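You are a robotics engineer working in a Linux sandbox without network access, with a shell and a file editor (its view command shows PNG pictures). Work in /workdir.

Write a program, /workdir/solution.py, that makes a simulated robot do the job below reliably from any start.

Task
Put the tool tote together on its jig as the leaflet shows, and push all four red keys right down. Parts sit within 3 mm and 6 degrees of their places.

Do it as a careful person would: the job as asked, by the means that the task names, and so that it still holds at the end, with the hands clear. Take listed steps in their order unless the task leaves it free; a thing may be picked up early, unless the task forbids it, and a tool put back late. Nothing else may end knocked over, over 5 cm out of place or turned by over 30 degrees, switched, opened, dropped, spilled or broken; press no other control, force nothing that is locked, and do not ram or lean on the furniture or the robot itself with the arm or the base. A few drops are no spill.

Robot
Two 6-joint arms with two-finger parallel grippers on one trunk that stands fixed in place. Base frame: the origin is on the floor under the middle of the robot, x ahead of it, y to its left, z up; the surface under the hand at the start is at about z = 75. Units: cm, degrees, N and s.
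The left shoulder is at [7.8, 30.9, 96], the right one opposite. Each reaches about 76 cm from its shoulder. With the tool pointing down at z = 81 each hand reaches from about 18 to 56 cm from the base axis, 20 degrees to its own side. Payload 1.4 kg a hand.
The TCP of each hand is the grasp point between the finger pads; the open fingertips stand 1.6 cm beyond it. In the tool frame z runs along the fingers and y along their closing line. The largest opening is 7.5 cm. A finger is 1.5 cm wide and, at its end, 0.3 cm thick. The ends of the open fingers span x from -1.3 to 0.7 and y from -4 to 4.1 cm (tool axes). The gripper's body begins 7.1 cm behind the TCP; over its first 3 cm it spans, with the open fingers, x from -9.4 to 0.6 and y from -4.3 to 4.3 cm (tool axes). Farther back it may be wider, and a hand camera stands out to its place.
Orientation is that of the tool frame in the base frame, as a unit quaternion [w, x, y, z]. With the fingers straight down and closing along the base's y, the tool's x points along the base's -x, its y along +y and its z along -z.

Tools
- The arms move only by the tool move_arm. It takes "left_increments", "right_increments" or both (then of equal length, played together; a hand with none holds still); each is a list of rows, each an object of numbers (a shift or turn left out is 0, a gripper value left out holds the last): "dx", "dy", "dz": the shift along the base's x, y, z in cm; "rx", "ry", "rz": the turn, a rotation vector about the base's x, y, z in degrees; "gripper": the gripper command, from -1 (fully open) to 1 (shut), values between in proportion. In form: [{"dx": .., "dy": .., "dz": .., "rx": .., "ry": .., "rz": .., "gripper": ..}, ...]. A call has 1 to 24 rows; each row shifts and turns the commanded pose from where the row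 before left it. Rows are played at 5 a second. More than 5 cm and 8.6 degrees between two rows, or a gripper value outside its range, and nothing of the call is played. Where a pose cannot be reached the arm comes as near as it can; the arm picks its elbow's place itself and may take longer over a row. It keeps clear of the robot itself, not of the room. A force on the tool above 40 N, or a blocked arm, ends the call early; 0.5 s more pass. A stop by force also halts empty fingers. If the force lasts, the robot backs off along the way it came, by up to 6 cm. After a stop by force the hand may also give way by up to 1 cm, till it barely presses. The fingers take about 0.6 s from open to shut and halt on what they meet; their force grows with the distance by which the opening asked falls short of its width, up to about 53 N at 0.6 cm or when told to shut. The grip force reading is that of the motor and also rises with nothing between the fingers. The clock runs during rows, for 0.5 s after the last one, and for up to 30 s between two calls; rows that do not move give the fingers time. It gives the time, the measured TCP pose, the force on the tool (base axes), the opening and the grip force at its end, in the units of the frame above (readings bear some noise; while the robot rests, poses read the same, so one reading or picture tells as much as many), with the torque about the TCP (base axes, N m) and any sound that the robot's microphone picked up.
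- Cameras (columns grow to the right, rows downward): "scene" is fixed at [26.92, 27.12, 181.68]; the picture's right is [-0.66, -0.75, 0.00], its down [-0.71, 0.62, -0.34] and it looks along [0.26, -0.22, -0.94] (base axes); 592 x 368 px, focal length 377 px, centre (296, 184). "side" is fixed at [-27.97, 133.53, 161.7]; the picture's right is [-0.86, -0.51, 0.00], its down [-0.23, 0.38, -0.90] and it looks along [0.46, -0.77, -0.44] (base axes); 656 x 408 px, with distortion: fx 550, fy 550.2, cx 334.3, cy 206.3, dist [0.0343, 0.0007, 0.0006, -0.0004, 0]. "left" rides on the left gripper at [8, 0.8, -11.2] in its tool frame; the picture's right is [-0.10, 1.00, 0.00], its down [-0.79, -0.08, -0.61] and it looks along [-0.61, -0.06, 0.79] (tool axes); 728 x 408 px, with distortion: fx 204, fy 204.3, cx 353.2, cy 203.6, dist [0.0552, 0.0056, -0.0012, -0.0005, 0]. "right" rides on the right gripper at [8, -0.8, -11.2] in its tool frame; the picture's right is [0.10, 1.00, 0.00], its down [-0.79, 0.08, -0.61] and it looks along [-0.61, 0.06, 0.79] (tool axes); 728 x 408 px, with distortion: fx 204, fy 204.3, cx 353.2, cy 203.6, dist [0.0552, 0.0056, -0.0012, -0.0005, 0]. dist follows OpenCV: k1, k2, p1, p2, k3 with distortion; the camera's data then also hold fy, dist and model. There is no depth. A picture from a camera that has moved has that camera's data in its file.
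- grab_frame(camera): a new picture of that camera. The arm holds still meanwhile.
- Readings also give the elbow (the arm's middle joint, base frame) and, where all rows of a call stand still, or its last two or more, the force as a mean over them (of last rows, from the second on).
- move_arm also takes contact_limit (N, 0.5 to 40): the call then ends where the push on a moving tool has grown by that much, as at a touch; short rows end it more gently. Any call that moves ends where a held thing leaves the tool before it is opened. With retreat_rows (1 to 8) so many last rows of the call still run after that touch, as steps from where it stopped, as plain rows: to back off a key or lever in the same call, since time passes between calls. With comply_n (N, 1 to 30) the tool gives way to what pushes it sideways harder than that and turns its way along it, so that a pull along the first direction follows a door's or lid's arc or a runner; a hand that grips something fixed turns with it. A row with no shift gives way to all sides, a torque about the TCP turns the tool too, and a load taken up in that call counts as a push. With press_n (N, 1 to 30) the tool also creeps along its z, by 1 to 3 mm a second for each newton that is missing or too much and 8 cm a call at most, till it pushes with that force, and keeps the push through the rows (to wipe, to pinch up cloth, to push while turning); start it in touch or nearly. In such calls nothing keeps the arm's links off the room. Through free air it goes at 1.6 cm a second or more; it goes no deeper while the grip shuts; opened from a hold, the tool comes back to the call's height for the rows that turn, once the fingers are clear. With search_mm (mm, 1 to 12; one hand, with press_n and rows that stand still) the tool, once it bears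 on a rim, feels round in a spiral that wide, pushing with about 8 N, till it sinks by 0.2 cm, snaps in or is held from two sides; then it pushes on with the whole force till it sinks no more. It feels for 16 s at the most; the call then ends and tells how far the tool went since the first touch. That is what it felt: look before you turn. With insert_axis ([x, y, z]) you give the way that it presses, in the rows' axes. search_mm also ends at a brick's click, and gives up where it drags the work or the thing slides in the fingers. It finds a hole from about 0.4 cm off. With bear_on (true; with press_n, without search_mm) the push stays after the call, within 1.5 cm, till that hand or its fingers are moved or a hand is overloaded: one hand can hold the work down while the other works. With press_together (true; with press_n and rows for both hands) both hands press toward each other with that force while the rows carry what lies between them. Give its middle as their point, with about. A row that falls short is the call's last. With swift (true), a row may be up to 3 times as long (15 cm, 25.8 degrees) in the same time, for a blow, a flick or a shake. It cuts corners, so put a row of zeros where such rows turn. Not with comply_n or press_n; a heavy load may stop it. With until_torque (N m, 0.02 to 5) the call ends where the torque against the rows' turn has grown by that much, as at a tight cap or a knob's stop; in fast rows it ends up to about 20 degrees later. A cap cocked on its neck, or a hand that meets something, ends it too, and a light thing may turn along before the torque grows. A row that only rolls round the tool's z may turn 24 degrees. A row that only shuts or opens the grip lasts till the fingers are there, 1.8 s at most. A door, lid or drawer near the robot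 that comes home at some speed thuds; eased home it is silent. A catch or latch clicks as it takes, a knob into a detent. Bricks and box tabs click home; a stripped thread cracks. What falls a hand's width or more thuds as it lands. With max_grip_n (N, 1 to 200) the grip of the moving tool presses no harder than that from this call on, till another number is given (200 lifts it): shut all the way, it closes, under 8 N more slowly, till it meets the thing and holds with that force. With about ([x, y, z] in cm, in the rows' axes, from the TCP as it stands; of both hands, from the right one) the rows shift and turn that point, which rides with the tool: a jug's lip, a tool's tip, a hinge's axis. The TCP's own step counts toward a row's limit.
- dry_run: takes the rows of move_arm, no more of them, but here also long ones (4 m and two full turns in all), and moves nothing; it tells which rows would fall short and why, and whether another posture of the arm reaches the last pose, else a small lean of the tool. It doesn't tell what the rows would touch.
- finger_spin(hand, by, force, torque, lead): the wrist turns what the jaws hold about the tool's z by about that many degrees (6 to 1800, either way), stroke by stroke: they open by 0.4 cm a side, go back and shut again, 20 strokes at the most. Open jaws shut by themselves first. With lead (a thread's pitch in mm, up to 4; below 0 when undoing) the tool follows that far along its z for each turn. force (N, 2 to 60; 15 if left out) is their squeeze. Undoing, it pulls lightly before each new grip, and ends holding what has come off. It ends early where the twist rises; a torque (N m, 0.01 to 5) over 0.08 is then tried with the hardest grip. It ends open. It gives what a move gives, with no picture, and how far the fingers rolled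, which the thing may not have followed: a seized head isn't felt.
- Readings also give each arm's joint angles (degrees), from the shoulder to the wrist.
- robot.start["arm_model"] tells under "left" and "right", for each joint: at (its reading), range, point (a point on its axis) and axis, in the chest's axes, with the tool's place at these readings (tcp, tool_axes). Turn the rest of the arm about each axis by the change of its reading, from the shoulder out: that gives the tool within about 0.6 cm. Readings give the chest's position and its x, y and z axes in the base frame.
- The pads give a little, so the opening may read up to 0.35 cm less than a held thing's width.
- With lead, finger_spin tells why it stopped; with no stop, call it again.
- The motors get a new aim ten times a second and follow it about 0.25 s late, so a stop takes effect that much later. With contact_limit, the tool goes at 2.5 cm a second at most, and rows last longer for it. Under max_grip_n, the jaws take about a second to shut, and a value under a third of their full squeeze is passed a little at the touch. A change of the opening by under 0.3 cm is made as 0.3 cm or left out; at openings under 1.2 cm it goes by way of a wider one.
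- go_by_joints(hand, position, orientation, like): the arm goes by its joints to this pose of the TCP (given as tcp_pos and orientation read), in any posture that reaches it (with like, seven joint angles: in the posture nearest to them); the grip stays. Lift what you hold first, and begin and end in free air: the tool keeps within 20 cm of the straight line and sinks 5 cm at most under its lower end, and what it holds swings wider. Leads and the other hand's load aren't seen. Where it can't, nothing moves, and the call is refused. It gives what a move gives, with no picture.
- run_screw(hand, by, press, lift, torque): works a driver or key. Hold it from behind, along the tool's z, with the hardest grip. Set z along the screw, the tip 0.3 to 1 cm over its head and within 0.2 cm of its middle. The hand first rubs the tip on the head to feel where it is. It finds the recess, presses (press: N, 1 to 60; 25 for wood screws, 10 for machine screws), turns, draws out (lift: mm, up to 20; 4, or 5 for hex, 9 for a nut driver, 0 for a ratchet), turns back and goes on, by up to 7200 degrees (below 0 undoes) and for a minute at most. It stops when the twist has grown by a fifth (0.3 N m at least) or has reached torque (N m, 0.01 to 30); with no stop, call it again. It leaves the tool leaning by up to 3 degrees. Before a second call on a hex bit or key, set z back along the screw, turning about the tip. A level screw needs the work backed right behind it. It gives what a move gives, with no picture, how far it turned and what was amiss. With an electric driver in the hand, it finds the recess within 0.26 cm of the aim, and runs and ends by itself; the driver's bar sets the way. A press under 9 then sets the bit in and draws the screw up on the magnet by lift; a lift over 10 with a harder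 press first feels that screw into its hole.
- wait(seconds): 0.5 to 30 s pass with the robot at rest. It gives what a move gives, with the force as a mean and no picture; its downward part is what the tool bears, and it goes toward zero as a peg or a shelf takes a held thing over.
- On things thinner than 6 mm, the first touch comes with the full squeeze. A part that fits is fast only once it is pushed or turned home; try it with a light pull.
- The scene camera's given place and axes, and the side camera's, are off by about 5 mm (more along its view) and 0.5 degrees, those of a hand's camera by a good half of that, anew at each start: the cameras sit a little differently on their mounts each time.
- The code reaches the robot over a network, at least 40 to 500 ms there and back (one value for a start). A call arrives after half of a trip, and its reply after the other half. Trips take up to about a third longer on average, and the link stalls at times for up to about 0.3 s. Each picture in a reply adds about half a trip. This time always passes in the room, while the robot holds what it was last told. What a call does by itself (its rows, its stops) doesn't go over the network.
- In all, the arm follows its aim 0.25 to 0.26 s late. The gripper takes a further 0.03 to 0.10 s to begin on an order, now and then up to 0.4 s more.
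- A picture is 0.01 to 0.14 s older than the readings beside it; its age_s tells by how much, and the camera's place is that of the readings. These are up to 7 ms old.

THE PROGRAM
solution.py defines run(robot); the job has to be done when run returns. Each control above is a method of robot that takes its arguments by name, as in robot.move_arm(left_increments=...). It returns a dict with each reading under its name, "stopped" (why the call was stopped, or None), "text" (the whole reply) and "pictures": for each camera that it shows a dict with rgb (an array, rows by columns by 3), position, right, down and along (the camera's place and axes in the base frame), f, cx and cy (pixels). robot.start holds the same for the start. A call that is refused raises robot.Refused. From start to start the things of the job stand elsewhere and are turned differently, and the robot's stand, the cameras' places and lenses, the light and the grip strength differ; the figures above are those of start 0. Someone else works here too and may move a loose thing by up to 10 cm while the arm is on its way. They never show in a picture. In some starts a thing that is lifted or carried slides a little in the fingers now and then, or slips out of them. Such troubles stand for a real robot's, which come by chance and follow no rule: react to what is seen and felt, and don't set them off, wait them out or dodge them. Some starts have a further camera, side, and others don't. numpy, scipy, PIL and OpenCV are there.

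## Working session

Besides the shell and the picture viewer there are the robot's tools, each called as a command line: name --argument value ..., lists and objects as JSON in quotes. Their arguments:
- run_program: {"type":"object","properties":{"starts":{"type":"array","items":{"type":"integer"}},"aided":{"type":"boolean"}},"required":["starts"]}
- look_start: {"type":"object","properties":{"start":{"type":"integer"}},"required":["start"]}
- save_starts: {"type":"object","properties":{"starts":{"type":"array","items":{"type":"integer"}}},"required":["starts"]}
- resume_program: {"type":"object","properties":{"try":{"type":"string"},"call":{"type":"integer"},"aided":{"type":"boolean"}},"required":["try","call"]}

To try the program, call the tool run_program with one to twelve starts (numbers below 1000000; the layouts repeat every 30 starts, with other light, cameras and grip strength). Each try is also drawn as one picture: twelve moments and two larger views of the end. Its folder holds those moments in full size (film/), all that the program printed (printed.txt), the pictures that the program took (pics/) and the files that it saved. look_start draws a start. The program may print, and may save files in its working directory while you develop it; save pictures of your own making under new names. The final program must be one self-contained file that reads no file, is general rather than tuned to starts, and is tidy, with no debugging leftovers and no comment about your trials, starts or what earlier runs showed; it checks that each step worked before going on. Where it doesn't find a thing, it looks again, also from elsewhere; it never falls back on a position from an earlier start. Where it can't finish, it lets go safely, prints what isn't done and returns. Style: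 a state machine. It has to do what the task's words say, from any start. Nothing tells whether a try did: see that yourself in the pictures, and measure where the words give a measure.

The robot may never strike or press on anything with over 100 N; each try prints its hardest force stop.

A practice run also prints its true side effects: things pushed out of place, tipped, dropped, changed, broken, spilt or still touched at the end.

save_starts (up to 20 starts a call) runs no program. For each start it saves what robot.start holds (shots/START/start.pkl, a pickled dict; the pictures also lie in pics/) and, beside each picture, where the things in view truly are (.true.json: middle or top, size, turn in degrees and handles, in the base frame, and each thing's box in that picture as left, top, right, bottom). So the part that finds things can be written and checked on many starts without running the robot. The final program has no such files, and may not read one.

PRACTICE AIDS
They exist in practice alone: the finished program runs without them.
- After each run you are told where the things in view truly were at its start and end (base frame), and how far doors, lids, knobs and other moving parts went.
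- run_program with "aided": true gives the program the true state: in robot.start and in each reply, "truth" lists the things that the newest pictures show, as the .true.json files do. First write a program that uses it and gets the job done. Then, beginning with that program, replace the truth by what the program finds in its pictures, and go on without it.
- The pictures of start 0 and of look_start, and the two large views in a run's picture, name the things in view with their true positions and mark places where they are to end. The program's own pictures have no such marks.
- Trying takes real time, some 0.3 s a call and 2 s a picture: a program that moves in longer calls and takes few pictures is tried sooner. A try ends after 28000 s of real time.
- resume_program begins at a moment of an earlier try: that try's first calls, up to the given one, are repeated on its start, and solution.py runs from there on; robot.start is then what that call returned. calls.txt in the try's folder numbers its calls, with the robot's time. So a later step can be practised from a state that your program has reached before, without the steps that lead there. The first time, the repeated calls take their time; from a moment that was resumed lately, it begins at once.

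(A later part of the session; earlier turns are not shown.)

```bash
cd /workdir && ls -la . src dev && wc -l src/*.py
```

```text
.:
total 44
drwxr-xr-x  9 agent agent 4096 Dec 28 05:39 .
drwxr-xr-x 22 root  root  4096 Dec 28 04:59 ..
drwxr-xr-x  3 agent agent 4096 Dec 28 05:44 dev
drwxr-xr-x  2 agent agent 4096 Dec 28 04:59 pics
drwxr-xr-x 13 agent agent 4096 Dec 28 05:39 runs
drwxr-xr-x 32 agent agent 4096 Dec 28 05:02 shots
-rw-r--r--  1 agent agent 1095 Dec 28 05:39 solution.py
drwxr-xr-x  2 agent agent 4096 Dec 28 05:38 src
drwxr-xr-x  3 agent agent 4096 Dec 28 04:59 start0
drwxr-xr-x  2 agent agent 4096 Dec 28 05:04 v

dev:
total 11952
drwxr-xr-x 3 agent agent     4096 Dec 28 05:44 .
drwxr-xr-x 9 agent agent     4096 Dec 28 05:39 ..
drwxr-xr-x 2 agent agent     4096 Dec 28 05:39 __pycache__
-rw-r--r-- 1 agent agent      535 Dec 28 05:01 a1.py
-rw-r--r-- 1 agent agent      832 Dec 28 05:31 a10.py
-rw-r--r-- 1 agent agent      630 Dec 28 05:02 a2.py
-rw-r--r-- 1 agent agent     1176 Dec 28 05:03 a3.py
-rw-r--r-- 1 agent agent      649 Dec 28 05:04 a4.py
-rw-r--r-- 1 agent agent      449 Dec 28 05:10 a5.py
-rw-r--r-- 1 agent agent     1862 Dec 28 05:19 a6.py
-rw-r--r-- 1 agent agent     1568 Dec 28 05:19 a7.py
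-rw-r--r-- 1 agent agent      831 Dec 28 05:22 a8.py
-rw-r--r-- 1 agent agent     1267 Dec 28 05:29 a9.py
-rw-r--r-- 1 agent agent     2943 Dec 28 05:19 arm.py
-rw-r--r-- 1 agent agent     1296 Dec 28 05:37 b1.py
-rw-r--r-- 1 agent agent      692 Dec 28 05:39 b2.py
-rw-r--r-- 1 agent agent     1798 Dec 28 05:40 b3.py
-rw-r--r-- 1 agent agent      429 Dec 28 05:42 b4.py
-rw-r--r-- 1 agent agent     1414 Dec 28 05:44 b5.py
-rw-r--r-- 1 agent agent     9093 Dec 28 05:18 ba.pkl
-rw-r--r-- 1 agent agent     2005 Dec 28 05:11 ba.py
-rw-r--r-- 1 agent agent     3161 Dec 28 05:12 ba2.py
-rw-r--r-- 1 agent agent      138 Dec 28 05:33 build.py
-rw-r--r-- 1 agent agent     3488 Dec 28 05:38 dbg.py
-rw-r--r-- 1 agent agent     2841 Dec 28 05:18 edge.py
-rw-r--r-- 1 agent agent     1257 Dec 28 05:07 ex.py
-rw-r--r-- 1 agent agent     2870 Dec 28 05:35 fing.py
-rw-r--r-- 1 agent agent     6387 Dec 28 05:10 geo.py
-rw-r--r-- 1 agent agent     2108 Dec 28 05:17 grip.pkl
-rw-r--r-- 1 agent agent     1363 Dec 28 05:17 grip.py
-rw-r--r-- 1 agent agent     2240 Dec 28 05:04 kin.py
-rw-r--r-- 1 agent agent     4999 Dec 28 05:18 model.py
-rw-r--r-- 1 agent agent     1354 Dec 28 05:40 ov.py
-rw-r--r-- 1 agent agent      648 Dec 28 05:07 sheet.py
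-rw-r--r-- 1 agent agent 12021139 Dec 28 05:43 tones.pkl
-rw-r--r-- 1 agent agent    52903 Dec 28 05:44 tote.py
-rw-r--r-- 1 agent agent      777 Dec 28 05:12 zo.py
-rw-r--r-- 1 agent agent      761 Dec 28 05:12 zoom.py

src:
total 76
drwxr-xr-x 2 agent agent  4096 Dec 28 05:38 .
drwxr-xr-x 9 agent agent  4096 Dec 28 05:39 ..
-rw-r--r-- 1 agent agent  8669 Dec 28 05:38 10_geometry.py
-rw-r--r-- 1 agent agent  5517 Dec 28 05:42 20_shapes.py
-rw-r--r-- 1 agent agent  8733 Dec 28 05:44 30_view.py
-rw-r--r-- 1 agent agent 10383 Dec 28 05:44 40_arm.py
-rw-r--r-- 1 agent agent 16645 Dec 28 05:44 50_world.py
-rw-r--r-- 1 agent agent  2957 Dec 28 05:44 60_plan.py
  197 src/10_geometry.py
  107 src/20_shapes.py
  153 src/30_view.py
  215 src/40_arm.py
  311 src/50_world.py
   50 src/60_plan.py
 1033 total
```

```bash
cd /workdir && cat src/00* src/10_geometry.py src/20_shapes.py 2>/dev/null
```

```text
"""Puts the tool tote together on its jig, in the order of the leaflet.

The parts and the jig are modelled as solids. Every picture of a hand camera is matched against
these solids, which tells where the parts are and how far each arm is from its readings.
Lengths are in cm. Poses are 4 x 4 matrices in the jig's frame: the origin lies on the board under
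the middle of the tote, x points away from the robot, y to its left and z up.
"""
import functools
import itertools

import cv2
import numpy as np
from scipy.spatial import cKDTree
from scipy.spatial.transform import Rotation

DEG = np.pi / 180
X, Y, Z = np.eye(3)


# ---------------------------------------------------------------- rigid motions

def pose(turn=np.eye(3), place=(0, 0, 0)):
    place = np.asarray(place, float)
    out = np.zeros(np.broadcast_shapes(turn.shape[:-2], place.shape[:-1]) + (4, 4))
    out[..., :3, :3], out[..., :3, 3], out[..., 3, 3] = turn, place, 1
    return out


def shift(*place):
    return pose(place=place if len(place) == 3 else place[0])


def spin(axis, angle):
    """Turn about the x, y or z axis by an angle, or by each of many angles."""
    i, j = {"x": (1, 2), "y": (2, 0), "z": (0, 1)}[axis]
    out = np.tile(np.eye(4), np.shape(angle) + (1, 1))
    out[..., i, i] = out[..., j, j] = np.cos(angle)
    out[..., j, i], out[..., i, j] = np.sin(angle), -np.sin(angle)
    return out


def inverse(frame):
    back = np.swapaxes(frame[..., :3, :3], -1, -2)
    return pose(back, -(back @ frame[..., :3, 3:])[..., 0])


def carry(frame, points):
    """Points given in a frame, or in each of many frames, as seen from outside it."""
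    return points @ np.swapaxes(frame[..., :3, :3], -1, -2) + frame[..., None, :3, 3]


def twist(step):
    """The motion that shifts by step[:3] and turns by the rotation vector step[3:]."""
    step = np.asarray(step, float)
    return pose(Rotation.from_rotvec(step[..., 3:]).as_matrix(), step[..., :3])


def apart(frame, reference):
    """Shift and rotation vector, in the outer axes, that take the reference to the frame."""
    turn = Rotation.from_matrix(frame[:3, :3] @ reference[:3, :3].T)
    return np.r_[frame[:3, 3] - reference[:3, 3], turn.as_rotvec()]


def between(start, end, shares):
    step = np.outer(shares, apart(end, start))
    return pose(twist(step)[:, :3, :3] @ start[:3, :3], start[:3, 3] + step[:, :3])


def adjoint(frame):
    """Turns a small motion in the frame's own axes into one about the outer origin."""
    turn = frame[:3, :3]
    return np.block([[turn, np.cross(frame[:3, 3], turn.T).T], [np.zeros((3, 3)), turn]])


def spread(shifts, turns):
    """Six standard deviations from shifts in cm and turns in degrees."""
    return np.r_[np.ones(3) * shifts, np.ones(3) * turns * DEG]


def tool_at(place, heading, lean, roll=0):
    """A tool that points down and leans its tips toward the heading; the camera trails."""
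    return (shift(place) @ spin("z", heading * DEG) @ spin("y", (180 - lean) * DEG)
            @ spin("z", roll * DEG))


# ---------------------------------------------------------------- solids

MIRROR_ONE = ((1, 1), (-1, 1))
MIRROR_BOTH = ((1, 1), (-1, 1), (1, -1), (-1, -1))


def box(x0, x1, y0, y1, z0, z1):
    """A convex solid, as rows of outward normal and distance."""
    limits = np.sort([[x0, x1], [y0, y1], [z0, z1]])
    return np.vstack([np.c_[-np.eye(3), -limits[:, 0]], np.c_[np.eye(3), limits[:, 1]]])


def bevel(solid, plane, start, end, mirrors=((1, 1),)):
    """Cuts off what lies beyond a line drawn in the plane of two axes."""
    axes = ["xyz".index(axis) for axis in plane]
    middle = corners(solid).mean(0)[axes]
    for mirror in mirrors:
        a, b = np.multiply(start, mirror), np.multiply(end, mirror)
        normal = np.array([b[1] - a[1], a[0] - b[0]]) / np.linalg.norm(b - a)
        normal *= np.sign(normal @ (a - middle))
        face = np.zeros(4)
        face[axes], face[3] = normal, normal @ a
        solid = np.vstack([solid, face])
    return solid


def corners(solid):
    triples = solid[np.array(list(itertools.combinations(range(len(solid)), 3)))]
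    triples = triples[np.abs(np.linalg.det(triples[..., :3])) > 1e-6]
    points = np.linalg.solve(triples[..., :3], triples[..., 3:])[..., 0]
    return np.unique(points[(points @ solid[:, :3].T <= solid[:, 3] + 1e-7).all(1)].round(8), axis=0)


def has_volume(solid):
    points = corners(solid)
    return len(points) > 3 and (solid[:, 3] - solid[:, :3] @ points.mean(0)).min() > 1e-3


def carve(solid, holes):
    """The convex pieces that remain of a solid once the holes are taken out of it."""
    pieces = [solid]
    for hole in holes:
        hit = [piece for piece in pieces if has_volume(np.vstack([piece, hole]))]
        pieces = [piece for piece in pieces if not any(piece is other for other in hit)]
        for piece, k in itertools.product(hit, range(len(hole))):
            rest = np.unique(np.vstack([piece, hole[:k], -hole[k]]), axis=0)
            if has_volume(rest):
                touching = np.abs(corners(rest) @ rest[:, :3].T - rest[:, 3]) < 1e-6
                pieces.append(rest[touching.sum(0) >= 3])
    return pieces


class Shape:
    """A union of convex pieces, with points along its real edges."""

    def __init__(self, pieces, material, pitch=0.25):
        self.material = material
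        most = max(map(len, pieces))
        self.faces = np.array([np.resize(piece, (most, 4)) for piece in pieces])
        self.corners = [corners(piece) for piece in pieces]
        self.low, self.high = np.vstack(self.corners).min(0), np.vstack(self.corners).max(0)
        self.points, self.tangents, self.lengths = self.trace_edges(pieces, pitch)
        cells = np.floor(self.points / 0.8)
        self.outline = self.points[np.unique(cells, axis=0, return_index=True)[1]]

    def trace_edges(self, pieces, pitch):
        rows = []
        for piece, points in zip(pieces, self.corners):
            on_face = np.abs(points @ piece[:, :3].T - piece[:, 3]) < 1e-6
            for i, j in itertools.combinations(range(len(piece)), 2):
                ends = points[on_face[:, i] & on_face[:, j]]
                length = np.linalg.norm(ends[-1] - ends[0]) if len(ends) == 2 else 0
                if length > 0.1:
                    count = max(1, round(length / pitch))
                    tangent = (ends[1] - ends[0]) / length
                    rows += [np.r_[ends[0] + (k + 0.5) * length / count * tangent, tangent,
                                   piece[i, :3], length / count] for k in range(count)]
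        points, tangents, normals, lengths = np.split(np.array(rows), [3, 6, 9], axis=1)
        angles = (np.arange(72)[:, None, None] + 0.5) * 5 * DEG
        rings = points + 0.01 * (normals * np.cos(angles) + np.cross(tangents, normals) * np.sin(angles))
        filled = (self.distance(rings.reshape(-1, 3)) < 0).reshape(72, -1).sum(0)
        real = (np.abs(filled - 36) > 1) & (filled < 70)
        for i, j in sorted(cKDTree(points).query_pairs(0.6 * pitch)):
            in_line = np.linalg.norm(np.cross(points[i] - points[j], tangents[i])) < 1e-4
            if real[i] and in_line and abs(tangents[i] @ tangents[j]) > 0.999:
                real[j] = False
        return points[real], tangents[real], lengths[real, 0]

    def distance(self, points):
        """Below zero inside; outside it never overstates the gap."""
        return np.min([(points @ faces[:, :3].T - faces[:, 3]).max(1) for faces in self.faces], axis=0)

    def cast(self, origins, rays):
        """How far along each ray the shape is met, and the normal of the face there."""
        reach, normals = np.full(len(rays), np.inf), np.zeros((len(rays), 3))
        origins = np.broadcast_to(origins, rays.shape)
        with np.errstate(divide="ignore", invalid="ignore"):
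            a, b = (self.low - origins) / rays, (self.high - origins) / rays
            k = np.flatnonzero(np.maximum(np.minimum(a, b).max(1), 0) <= np.maximum(a, b).min(1))
            if not len(k):
                return reach, normals
            flat, size = self.faces.reshape(-1, 4), (len(k), *self.faces.shape[:2])
            rate = (rays[k] @ flat[:, :3].T).reshape(size)
            meet = (flat[:, 3] - origins[k] @ flat[:, :3].T).reshape(size) / rate
        entries = np.where(rate < 0, meet, -np.inf)
        entry, leave = entries.max(2), np.where(rate >= 0, meet, np.inf).min(2)
        entry[~((entry <= leave) & (entry > 0))] = np.inf
        each, piece = np.arange(len(k)), entry.argmin(1)
        reach[k] = entry[each, piece]
        normals[k] = self.faces[piece, entries[each, piece].argmax(1), :3]
        return reach, normals


# ---------------------------------------------------------------- the kit, the jig and the hand

TABLE_HEIGHT = 75.0
BOARD_THICKNESS = 1.1
FLOOR = 3.8
END_Y, SIDE_X, DIVIDER_Y, KEY_Y, HANDLE_Z = 10.7, 5.0, 3.5, 12.1, 12.2
KEY_NECK = 0.2
RACK = (-10.0, 26.5)


def bottom_shape():
    tenons = bevel(box(-2, 2, -15, 15, 2.4, FLOOR), "xy", (1.78, 15), (2, 14.7), MIRROR_BOTH)
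    tenons = bevel(tenons, "yz", (15, 3.6), (14.7, FLOOR), MIRROR_ONE)
    tenons = bevel(tenons, "yz", (15, 2.6), (14.7, 2.4), MIRROR_ONE)
    holes = [box(-0.53, 0.53, 11.3 * s, 12.9 * s, 0, 9) for s in (1, -1)]
    cleats = [box(-4.7, 4.7, 6.15 * s, 7.2 * s, 1.5, 2.4) for s in (1, -1)]
    return Shape(carve(tenons, [box(-9, 9, -10, 10, 0, 9)] + holes)
                 + [box(-5.5, 5.5, -10, 10, 2.4, FLOOR)] + cleats, "pine")


def end_shape():
    """Stands on its origin, with its grooves toward -y."""
    panel = bevel(box(-6.6, 6.6, -0.7, 0.7, 0, 14.6), "xz", (2.6, 14.6), (6.6, 9), MIRROR_ONE)
    grooves = [box(4.46 * s, 5.54 * s, -2, -0.2, 3.75, 20) for s in (1, -1)]
    holes = [box(-3.6, 3.6, -2, 2, -1, 1), box(-2.05, 2.05, -2, 2, 2.35, 3.85),
             box(-1.15, 1.15, -2, 2, 11.35, 13.05)]
    return Shape(carve(panel, grooves + holes), "cherry")


def side_shape():
    """Stands on its origin, with its grooves toward -y."""
    plank = bevel(box(-10.45, 10.45, -0.5, 0.5, 0, 5), "xz", (10.25, 0), (10.45, 0.3), MIRROR_ONE)
    return Shape(carve(plank, [box(3.06 * s, 3.94 * s, -2, -0.1, -1, 9) for s in (1, -1)]), "pine")


def divider_shape():
    plate = bevel(box(-4.85, 4.85, -0.4, 0.4, 0, 4.8), "xz", (4.65, 0), (4.85, 0.3), MIRROR_ONE)
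    return Shape([bevel(plate, "xz", (4.7, 4.8), (4.85, 4.55), MIRROR_ONE)], "pine")


def handle_shape():
    bar = bevel(box(-15, 15, -1.1, 1.1, -0.8, 0.8), "xy", (15, 0.85), (14.55, 1.1), MIRROR_BOTH)
    bar = bevel(bar, "xz", (15, 0.57), (14.55, 0.8), MIRROR_BOTH)
    return Shape(carve(bar, [box(11.3 * s, 12.9 * s, -0.53, 0.53, -2, 2) for s in (1, -1)]), "walnut")


def key_shape():
    """The head is up and broad along x."""
    shank = box(-0.5, 0.5, -0.69, 0.69, -2.6, KEY_NECK)
    shank = bevel(shank, "xz", (0.2, -2.6), (0.5, -1.4), MIRROR_ONE)
    shank = bevel(shank, "yz", (0.38, -2.6), (0.69, -1.4), MIRROR_ONE)
    head = bevel(box(-1.1, 1.1, -0.7, 0.7, KEY_NECK, 2.6), "yz", (0.44, 2.6), (0.7, 2.34), MIRROR_ONE)
    return Shape([shank, head], "red", pitch=0.15)


def holder_shape(inner, outer, slot, width, height):
    return Shape([box(inner * a, outer * a, slot * b, width * b, 0, height) for a, b in MIRROR_BOTH],
                 "pine")


def jig_shapes():
    """Name, shape and place of everything that is fixed to the board."""
    fences = [box(5.6 * s, 6.6 * s, -4, 4, 0, 3.3) for s in (1, -1)]
    pockets = [box(-0.58, 0.58, y - 0.78, y + 0.78, -1, 9) for y in (-7.2, -2.4, 2.4, 7.2)]
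    for_end = holder_shape(4.2, 6.2, 0.75, 1.25, 1.4)
    for_side = holder_shape(7.0, 8.2, 0.55, 1.05, 1.0)
    for_divider = holder_shape(2.9, 4.1, 0.45, 0.95, 1.0)
    return [("board", Shape([box(-20, 15, -46, 46, -BOARD_THICKNESS, 0)], "blue", 0.6), (0, 0)),
            ("label", Shape([box(11, 14.1, -10, 10, 0, 0.02)], "white"), (0, 0)),
            ("block", Shape([box(-5.5, 5.5, -6, 6, 0, 2.4)] + fences, "pine"), (0, 0)),
            ("rack", Shape(carve(box(-1.3, 1.3, -9, 9, 0, 3), pockets), "pine"), RACK),
            ("holder", for_end, (5, 22.2)), ("holder", for_end, (5, -22.2)),
            ("holder", for_side, (0, -30)), ("holder", for_side, (0, -36)),
            ("holder", for_divider, (5, 29)), ("holder", for_divider, (5, 34.5))]


def finger_shape():
    """The finger on the tool's +y side, with its pad at y = 0."""
    tip = bevel(box(-2.72, 0.75, 0, 0.62, -1.48, 1.38), "xz", (-0.8, 1.38), (-2.72, -1.48))
    root = bevel(box(-6, 0.75, 0, 2.65, -6.3, -1.48), "xz", (-2.72, -1.48), (-3.74, -3))
    return Shape([bevel(tip, "yz", (0.24, 1.38), (0.62, -1.48)), bevel(root, "yz", (0.62, -1.48), (1.68, -4))], "black")


def palm_shape():
    return Shape([box(-9.4, 1.0, -4.6, 4.6, -14, -5.0), box(-9.4, 1.0, -6.6, 6.6, -6.6, -4.6)], "black", 2.0)


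@functools.lru_cache(maxsize=32)
def hand_points(opening):
    """Points on the fingers, the palm, the motor and the camera, in the tool's frame."""
    points = []
    for z, far, thickness in ((1.6, -0.4, 0.3), (1.1, -0.75, 0.4), (0.6, -1.1, 0.55), (0, -1.5, 0.7),
                              (-0.8, -2.1, 0.9), (-1.6, -2.8, 1.1), (-2.4, -3.5, 1.35),
                              (-3.2, -4.2, 1.65), (-4, -5.1, 2), (-4.6, -6, 2.3), (-5.1, -7.2, 2.5),
                              (-5.5, -9.4, 2.5), (-6.2, -9.4, 2.5), (-7, -9.4, 2.5)):
        across = np.array([opening / 2, opening / 2 + thickness])
        points += itertools.product(np.linspace(far, 0.8, int(0.8 - far) + 2), np.r_[across, -across], [z])
    for x, y, z in itertools.product(np.linspace(-9.4, 0.6, 9), np.linspace(-4.3, 4.3, 9), (-6.2, -7.6, -9)):
        if z > -7 or abs(y) > 4.2 or abs(x + 4.4) > 4.9:
            points.append((x, y, z))
    for angle, z in itertools.product(np.arange(12) * 30 * DEG, np.arange(-10, -20, -1.5)):
        points.append((2.9 * np.cos(angle) - 4.4, 2.9 * np.sin(angle), z))
    strut = np.linspace((-1.5, 0, -13), (8.5, 0, -12.2), 9)
    camera = np.array(list(itertools.product((-1.4, 0, 1.4), (-2.1, -0.7, 0.7, 2.1), (-2.8, -1.4, 0))))
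    return np.vstack([points, strut + Y, strut - Y, carry(shift(8, 0, -11.2) @ spin("y", -37.6 * DEG), camera)])
```

```bash
cd /workdir && cat src/30_view.py src/40_arm.py
```

```text
# ---------------------------------------------------------------- pictures

# Log red over green, log green over blue, and log brightness of each material.
TONES = dict(blue=(-0.10, 0.0, -0.35), pine=(0.10, 0.27, 0.1), cherry=(0.40, 0.37, -0.35),
             red=(0.62, 0.28, -0.45), walnut=(0.20, 0.20, -0.6), white=(0.02, 0.08, 0.5),
             black=(0.0, 0.04, -1.0))
# Range of hue in degrees, and range of saturation.
COLOURS = dict(red=(8, 34, 0.36, 2), cherry=(35, 54, 0.39, 0.9), walnut=(33, 57, 0.12, 0.39),
               pine=(57, 90, 0.15, 0.7))
TO_TONE = np.array([[1, 0, 1 / 3], [-1, 1, 1 / 3], [0, -1, 1 / 3]], np.float32)
TONE_WEIGHTS = np.array([2.0, 2.0, 1.0])


def sample(image, pixels):
    flat = pixels.reshape(-1, 2).astype(np.float32)
    grid = np.resize(flat, (len(flat) // 1024 + 1, 1024, 2))
    values = cv2.remap(image, grid[..., 0], grid[..., 1], cv2.INTER_LINEAR, borderMode=cv2.BORDER_REPLICATE)
    return values.reshape(-1, *image.shape[2:])[:len(flat)].reshape(pixels.shape[:-1] + image.shape[2:])


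def cast(solids, origin, rays):
    """Distance to the first of the (shape, pose) solids on each ray, its index and its normal."""
    reach, which, normals = np.full(len(rays), np.inf), np.full(len(rays), -1), np.zeros((len(rays), 3))
    for i, (shape, frame) in enumerate(solids):
        turn = frame[:3, :3]
        met, faces = shape.cast((origin - frame[:3, 3]) @ turn, rays @ turn)
        nearer = met < reach
        reach[nearer], which[nearer], normals[nearer] = met[nearer], i, faces[nearer] @ turn.T
    return reach, which, normals


class View:
    """One picture with its lens and the pose of its camera."""

    def __init__(self, picture):
        self.smooth = cv2.GaussianBlur(picture["rgb"].astype(np.float32) + 12, (0, 0), 0.6)
        self.tone = np.log(self.smooth) @ TO_TONE
        self.size = np.array(self.smooth.shape[1::-1])
        self.focal = np.array([picture["f"], picture.get("fy", picture["f"])])
        self.centre = np.array([picture["cx"], picture["cy"]]) - 0.5
        self.tint = np.zeros(2)
        self.lens = picture.get("dist", (0, 0, 0, 0, 0))
        axes = np.array([picture["right"], picture["down"], picture["along"]]).T
        self.pose = pose(Rotation.from_matrix(axes).as_matrix(), picture["position"])

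    def distort(self, flat):
        k1, k2, p1, p2, k3 = self.lens
        a, b = flat[..., 0], flat[..., 1]
        r = a * a + b * b
        gain = 1 + r * (k1 + r * (k2 + r * k3))
        return np.stack([a * gain + 2 * p1 * a * b + p2 * (r + 2 * a * a),
                         b * gain + 2 * p2 * a * b + p1 * (r + 2 * b * b)], -1)

    def project(self, points, camera=None):
        """Pixels of points; what lies behind the camera falls far outside the picture."""
        local = carry(inverse(self.pose if camera is None else camera), points)
        flat = np.where(local[..., 2:] > 0.5, local[..., :2] / np.maximum(local[..., 2:], 0.5), 9)
        return self.distort(np.clip(flat, -9, 9)) * self.focal + self.centre

    def rays(self, pixels):
        wanted = (pixels - self.centre) / self.focal
        flat = wanted.copy()
        for _ in range(12):
            flat += 0.7 * (wanted - self.distort(flat))
        rays = np.c_[flat, np.ones(len(flat))] @ self.pose[:3, :3].T
        return rays / np.linalg.norm(rays, axis=1, keepdims=True)

    def contains(self, pixels):
        return ((pixels > 2) & (pixels < self.size - 3)).all(-1)

    def grid(self, stride):
        return np.stack(np.meshgrid(*[np.arange(0.0, n, stride) for n in self.size]), -1)

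    def looks_like(self, material):
        first, second = (self.tone[..., k] - self.tint[k] for k in (0, 1))
        hue, saturation = np.arctan2(second, first) / DEG, np.hypot(first, second)
        hue_from, hue_to, palest, deepest = COLOURS[material]
        return (hue > hue_from) & (hue < hue_to) & (saturation > palest) & (saturation < deepest)

    def gradient(self, points, normals):
        """Pixels that each point's image moves along its normal per cm that the point moves."""
        moved = self.project(points + 0.01 * np.eye(3)[:, None]) - self.project(points)
        return 100 * (moved * normals).sum(2).T

    def edges(self, solids, wanted):
        """Visible edge points, about 3 pixels apart: solid, index, place, pixel and normal."""
        found = []
        for i in wanted:
            shape, frame = solids[i]
            points = carry(frame, shape.points)
            pixels = self.project(points)
            along = 100 * (self.project(carry(frame, shape.points + 0.01 * shape.tangents)) - pixels)
            scale = np.linalg.norm(along, axis=1)
            share = np.minimum(scale * shape.lengths / 3, 1) * self.contains(pixels)
            k = np.flatnonzero(np.diff(np.floor(np.cumsum(share)), prepend=0) > 0)
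            found.append((np.full(len(k), i), k, points[k], pixels[k], along[k, ::-1] * (-1, 1) / scale[k, None]))
        found = [np.concatenate(column) for column in zip(*found)]
        sight = found[2] - self.pose[:3, 3]
        far = np.linalg.norm(sight, axis=1)
        clear = cast(solids, self.pose[:3, 3], sight / far[:, None])[0] > far - 0.03
        return [column[clear] for column in found]

    def expected_step(self, solids, pixels, normals):
        """The model's change of tone across each edge; whether it knows both sides, and
        1 or -1 where the edge leads off or onto the black hand."""
        both = np.vstack([pixels - 1.2 * normals, pixels + 1.2 * normals])
        _, which, faces = cast(solids, self.pose[:3, 3], self.rays(both))
        tones = np.array([TONES[shape.material] for shape, _ in solids])[which]
        black = ((which >= 0) & (tones[:, 2] == TONES["black"][2])).reshape(2, -1)
        tones[:, 2] += 0.45 * (faces[:, 2] - 1)
        tones, known = tones.reshape(2, -1, 3), (which >= 0).reshape(2, -1).all(0)
        return (tones[1] - tones[0]) * TONE_WEIGHTS, known, black[0] * 1 - black[1]

    def find_edges(self, solids, pixels, normals, reach, blind):
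        """Offsets and strengths of the three likeliest real edges along each normal."""
        per_pixel = 1 if reach > 6 else 2
        offsets = np.arange(-(reach + 1) * per_pixel, (reach + 1) * per_pixel + 1) / per_pixel
        line = pixels[:, None] + offsets[:, None] * normals[:, None]
        aside = 1.5 * normals[:, None, ::-1] * (1, -1)
        profile = sum(sample(self.smooth, line + k * aside) for k in (-1, 0, 1)) / 3
        inner, span = slice(per_pixel, -per_pixel), 2 * per_pixel
        level = cv2.GaussianBlur(profile, (0, 1), 3 * per_pixel)[:, inner]
        step = (profile[:, span:] - profile[:, :-span]) / level @ TO_TONE * TONE_WEIGHTS
        expected, known, lighter = self.expected_step(solids, pixels, normals)
        hue = np.linalg.norm(expected[:, :2], axis=1)
        agreeing = np.maximum(np.einsum("nsk,nk->ns", step[..., :2], expected[:, :2] / (hue[:, None] + 1e-6)), 0)
        coloured = np.minimum(np.hypot(agreeing, step[..., 2]), 2.5 * agreeing)
        shaded = np.where(np.abs(expected[:, 2:]) > 0.25, step[..., 2] * np.sign(expected[:, 2:]), np.abs(step[..., 2]))
        shaded = np.maximum(shaded - 0.5 * np.linalg.norm(step[..., :2], axis=2), 0)
        score = np.where(known[:, None], np.where(hue[:, None] > 0.15, coloured, shaded), np.linalg.norm(step, axis=2))
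        score = np.where(lighter[:, None], np.maximum(step[..., 2] * lighter[:, None], 0), score)
        score *= (sample(blind, line[:, inner]) < 0.01) | (sample(blind, pixels) > 1.5)[:, None]
        a, b, c = score[:, :-2], score[:, 1:-1], score[:, 2:]
        peak = (b > a) & (b >= c) & (b > 0.05) & (a > 0) & (c > 0)
        places = offsets[inner][1:-1] + peak * 0.5 * (a - c) / np.minimum(a - 2 * b + c, -1e-9) / per_pixel
        best = np.argsort(-b * peak, axis=1)[:, :3]
        plain = ~known | (hue > 0.15) | (np.abs(expected[:, 2]) > 0.25)
        return np.take_along_axis(places, best, 1), np.take_along_axis(b * peak, best, 1), plain

    def blind_spot(self, solids):
        """2 where the given solids cover the picture, 1 in a rim around that, else 0."""
        cover = np.zeros(self.size[::-1], np.uint8)
        for shape, frame in solids:
            for points in shape.corners:
                pairs = (points[:, None] + points).reshape(-1, 3) / 2
                pixels = self.project(carry(frame, pairs))
                pixels = pixels[(np.abs(pixels) < 2000).all(1)]
                if len(pixels) > 2:
                    cv2.fillConvexPoly(cover, cv2.convexHull(pixels.round().astype(np.int32)), 1)
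        kernel = np.ones((5, 5), np.uint8)
        return (cv2.dilate(cover, kernel) + cv2.erode(cover, kernel)).astype(np.float32)


# ---------------------------------------------------------------- one arm

OPEN = 7.5
JOINT_AXES = "zyyyxz"
FRICTION_LAG = np.array([0.12, 0.22, 0.22, 0.2, 0.2, 0.2]) * DEG
LIMIT_MARGIN = 4 * DEG
LEAST_BEND = 15 * DEG


class Setback(Exception):
    """A step did not go as planned."""


def eased(count):
    shares = np.arange(1, count + 1) / count
    return shares * shares * (3 - 2 * shares)


def rows_for(frames, pace):
    """Rows needed for a path, at about so many cm (and twice as many degrees) a row."""
    steps = np.array([apart(b, a) for a, b in zip(frames, frames[1:])])
    effort = np.maximum(np.linalg.norm(steps[:, :3], axis=1), np.linalg.norm(steps[:, 3:], axis=1) / DEG / 2)
    return int(effort.max() * len(steps) / pace) + 1


class Arm:
    """Kinematics, the errors of the readings as far as they are known, and motion."""

    # Base, fingers and camera mount; then per joint its offset, sag, play and passing error.
    DOUBT = np.r_[spread((1.5, 1.5, 0.8), 1.2), spread(0.3, 1.5), spread(0.3, 0.35),
                  np.repeat((1.0, 0.6, 0.08, 0.1), 6) * DEG]

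    def __init__(self, robot, name, base, first):
        self.robot, self.name, self.base = robot, name, base
        self.block = np.arange(first, first + len(self.DOUBT))
        self.sign = 1 if name == "left" else -1
        self.held = None
        self.fingers, self.errors = np.eye(4), np.zeros((4, 6))
        self.side, self.bias = np.zeros(6), np.zeros(6)
        self.travelled, self.tint = 0.0, np.zeros(2)
        self.measure_links(robot.start)
        self.take(robot.start)
        self.aim = self.angles.copy()
        self.mount = inverse(self.reading) @ View(robot.start["pictures"][name]).pose

    def read_pose(self, reply):
        turn = Rotation.from_quat(reply[self.name + "_orientation"], scalar_first=True)
        return pose(turn.as_matrix(), reply[self.name + "_tcp_pos"])

    def measure_links(self, start):
        model, used = start["arm_model"][self.name], [0, 1, 3, 4, 5, 6]
        points = np.array(model["point"])[used] + start["chest position"]
        axes, tool = np.array(model["axis"])[used], self.read_pose(start)
        along = np.linalg.lstsq(np.c_[axes[4], -axes[5]], points[5] - points[4], rcond=None)[0]
        wrist = points[5] + along[1] * axes[5]
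        self.wrist = carry(inverse(tool), wrist[None])[0]
        lengths = np.linalg.norm(np.diff([*points[1:4], wrist], axis=0), axis=1)
        self.links = np.array([points[0], (np.hypot(*(points[1] - points[0])[:2]), 0, (points[1] - points[0])[2]),
                               *np.outer(lengths, Z), (0, 0, 0)])
        angles = self.solve(tool)
        senses = np.sign((self.joint_lines(angles)[1] * axes).sum(1))
        room = (np.array(model["range"])[used] - np.array(model["at"])[used, None]) * DEG
        self.lowest, self.highest = np.sort(angles[:, None] + senses[:, None] * room).T
        self.lowest, self.highest = self.lowest + LIMIT_MARGIN, self.highest - LIMIT_MARGIN
        self.lowest[2] = LEAST_BEND

    def chain(self, angles):
        frames = [np.eye(4)]
        for k, (link, axis) in enumerate(zip(self.links, JOINT_AXES)):
            frames.append(frames[-1] @ shift(link) @ spin(axis, angles[..., k]))
        return np.stack(frames[1:], -3)

    def flange(self, angles):
        return self.chain(angles)[..., 5, :, :] @ shift(-self.wrist)

    def joint_lines(self, angles):
        frames = self.chain(angles)
        axes = [frames[..., k, :3, "xyz".index(axis)] for k, axis in enumerate(JOINT_AXES)]
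        return frames[..., :3, 3], np.stack(axes, -2)

    def solve(self, tool):
        """Joint angles for tool poses in the base frame; out of reach the elbow is straight."""
        turn = tool[..., :3, :3]
        wrist = tool[..., :3, 3] + turn @ self.wrist - self.links[0]
        upper, fore, hand = self.links[2:5, 2]
        swing = np.arctan2(wrist[..., 1], wrist[..., 0])
        turn = spin("z", -swing)[..., :3, :3] @ turn
        pitch = np.pi - np.arctan2(turn[..., 0, 2], -turn[..., 2, 2])
        rest = spin("y", -pitch)[..., :3, :3] @ turn
        out = np.hypot(wrist[..., 0], wrist[..., 1]) - hand * np.sin(pitch) - self.links[1, 0]
        up = wrist[..., 2] - hand * np.cos(pitch) - self.links[1, 2]
        bend = np.arccos(np.clip((out ** 2 + up ** 2 - upper ** 2 - fore ** 2) / (2 * upper * fore), -1, 1))
        lift = np.arctan2(out, up) - np.arctan2(fore * np.sin(bend), upper + fore * np.cos(bend))
        return np.stack([swing, lift, bend, pitch - lift - bend, np.arctan2(-rest[..., 1, 2], rest[..., 2, 2]),
                         np.arctan2(-rest[..., 0, 1], rest[..., 0, 0])], -1)

    def error_terms(self, angles, side):
        """What each kind of joint error is multiplied by in this posture."""
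        points, axes = self.joint_lines(angles)
        masses = np.concatenate([points[..., 2:5, :], carry(self.flange(angles), np.array([[-3, 0, -9]]))], -2)
        weights = np.array([1.0, 0.9, 0.5, 0.8]) * (np.arange(6)[:, None] < np.array([2, 3, 4, 6]))
        levers = (weights[..., None] * (masses[..., None, :, :] - points[..., None, :])).sum(-2)
        load = (np.cross(Z, levers) * axes).sum(-1) / (1, 50, 50, 10, 10, 10)
        return np.stack(np.broadcast_arrays(1.0, load, -side, 1.0), -2)

    def error(self, angles, side):
        return (self.error_terms(angles, side) * self.errors).sum(-2)

    def place(self, angles):
        """Where the fingers truly are at these readings."""
        return self.base @ self.flange(angles + self.error(angles, self.side)) @ self.fingers

    def angles_for(self, tool):
        true = self.solve(inverse(self.base) @ tool @ inverse(self.fingers))
        return true - self.error(true - self.error(true, self.side), self.side)

    def room(self, angles):
        """How far the tightest joint stays inside its limits, in degrees."""
        return np.minimum(angles - self.lowest, self.highest - angles).min(-1) / DEG

    def refresh(self):
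        self.pose = self.place(self.angles)

    @property
    def camera(self):
        return self.pose @ self.mount

    def link(self, size, camera=False):
        """How the fingers, or the camera, move with each of the unknowns."""
        points, axes = self.joint_lines(self.angles + self.error(self.angles, self.side))
        joints = adjoint(self.base) @ np.c_[np.cross(points, axes), axes].T
        out = np.zeros((6, size))
        out[:, self.block] = np.hstack([np.eye(6), adjoint(self.pose), adjoint(self.camera) * camera,
                                        *(joints * term for term in self.error_terms(self.angles, self.side))])
        return out

    def correct(self, step):
        step = step[self.block].reshape(-1, 6)
        self.base = twist(step[0]) @ self.base
        self.fingers, self.mount = self.fingers @ twist(step[1]), self.mount @ twist(step[2])
        self.errors = self.errors + step[3:]
        self.refresh()

    def take(self, reply):
        self.reading = self.read_pose(reply)
        self.angles = self.solve(self.reading)
        self.opening = reply[self.name + "_width"]
        self.force = np.array(reply[self.name + "_force"])
        self.refresh()

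    def play(self, rows):
        """Returns whether all the rows were played."""
        for first in range(0, len(rows), 24):
            reply = self.robot.move_arm(**{self.name + "_increments": rows[first:first + 24]})
            self.take(reply)
            if reply["stopped"] or "out of reach" in reply["text"]:
                return False
        return True

    def follow(self, path, touching=False, opening=None):
        """Runs through joint angles, one a row, making up for the friction and play of the joints."""
        sides, side = [], self.side
        for step in np.diff([self.angles, *path], axis=0):
            side = np.clip(side + step / (0.12 * DEG), -1, 1)
            sides.append(side)
        aims = path + self.bias + FRICTION_LAG * sides + self.errors[2] * (sides - self.side)
        frames = self.flange(np.vstack([self.aim, aims]))
        rows = []
        for start, end in zip(frames, frames[1:]):
            step = apart(end, start) / spread(1, 1)
            count = int(max(np.linalg.norm(step[:3]) / 4.8, np.linalg.norm(step[3:]) / 8.4)) + 1
            rows += [dict(zip(("dx", "dy", "dz", "rx", "ry", "rz"), (step / count).tolist())) for _ in range(count)]
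        if opening is not None:
            rows[0]["gripper"] = 1 - 2 * opening / OPEN
        self.travelled += np.abs(aims[-1] - self.aim).max()
        self.aim, self.side = aims[-1], side
        if not self.play(rows):
            self.aim = self.angles + self.bias
            raise Setback(f"the {self.name} arm was stopped")
        if not touching:
            lag = self.aim - self.angles - FRICTION_LAG * self.side
            self.bias = self.bias + 0.6 * (lag - self.bias)

    def sweep(self, path, pace=2.6, opening=None):
        """Runs smoothly along evenly spaced joint angles."""
        steps = eased(rows_for(self.flange(path), pace)) * (len(path) - 1)
        self.follow(np.transpose([np.interp(steps, range(len(path)), joint) for joint in path.T]), opening=opening)

    def slide(self, goal, pace=1.2, touching=False):
        """Moves the fingers along a straight line."""
        count = rows_for([self.pose, goal], pace)
        path = self.angles_for(between(self.pose, goal, eased(count)))
        if self.room(path[-1]) < -3:
            raise Setback(f"the {self.name} arm cannot reach that far")
        self.follow(path, touching)

    def miss(self, goal, spot=(0, 0, 0)):
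        """How far a spot in the tool's frame is from where the goal would put it, and the turn left."""
        return apart(goal @ shift(spot), self.pose @ shift(spot))

    def settle(self, goal, shifts, turns=0.6, spot=(0, 0, 0), tries=5):
        """Corrects the pose until it is within the tolerances; returns whether it is."""
        for _ in range(tries):
            if (np.abs(self.miss(goal, spot)) < spread(shifts, turns)).all():
                return True
            self.slide(goal)
        return (np.abs(self.miss(goal, spot)) < spread(shifts, turns)).all()

    def parked(self):
        return np.array([45 * self.sign, 0, 78, 92, 0, 25 * self.sign]) * DEG

    def grip(self, opening):
        self.play([{"gripper": 1 - 2 * opening / OPEN}])
```

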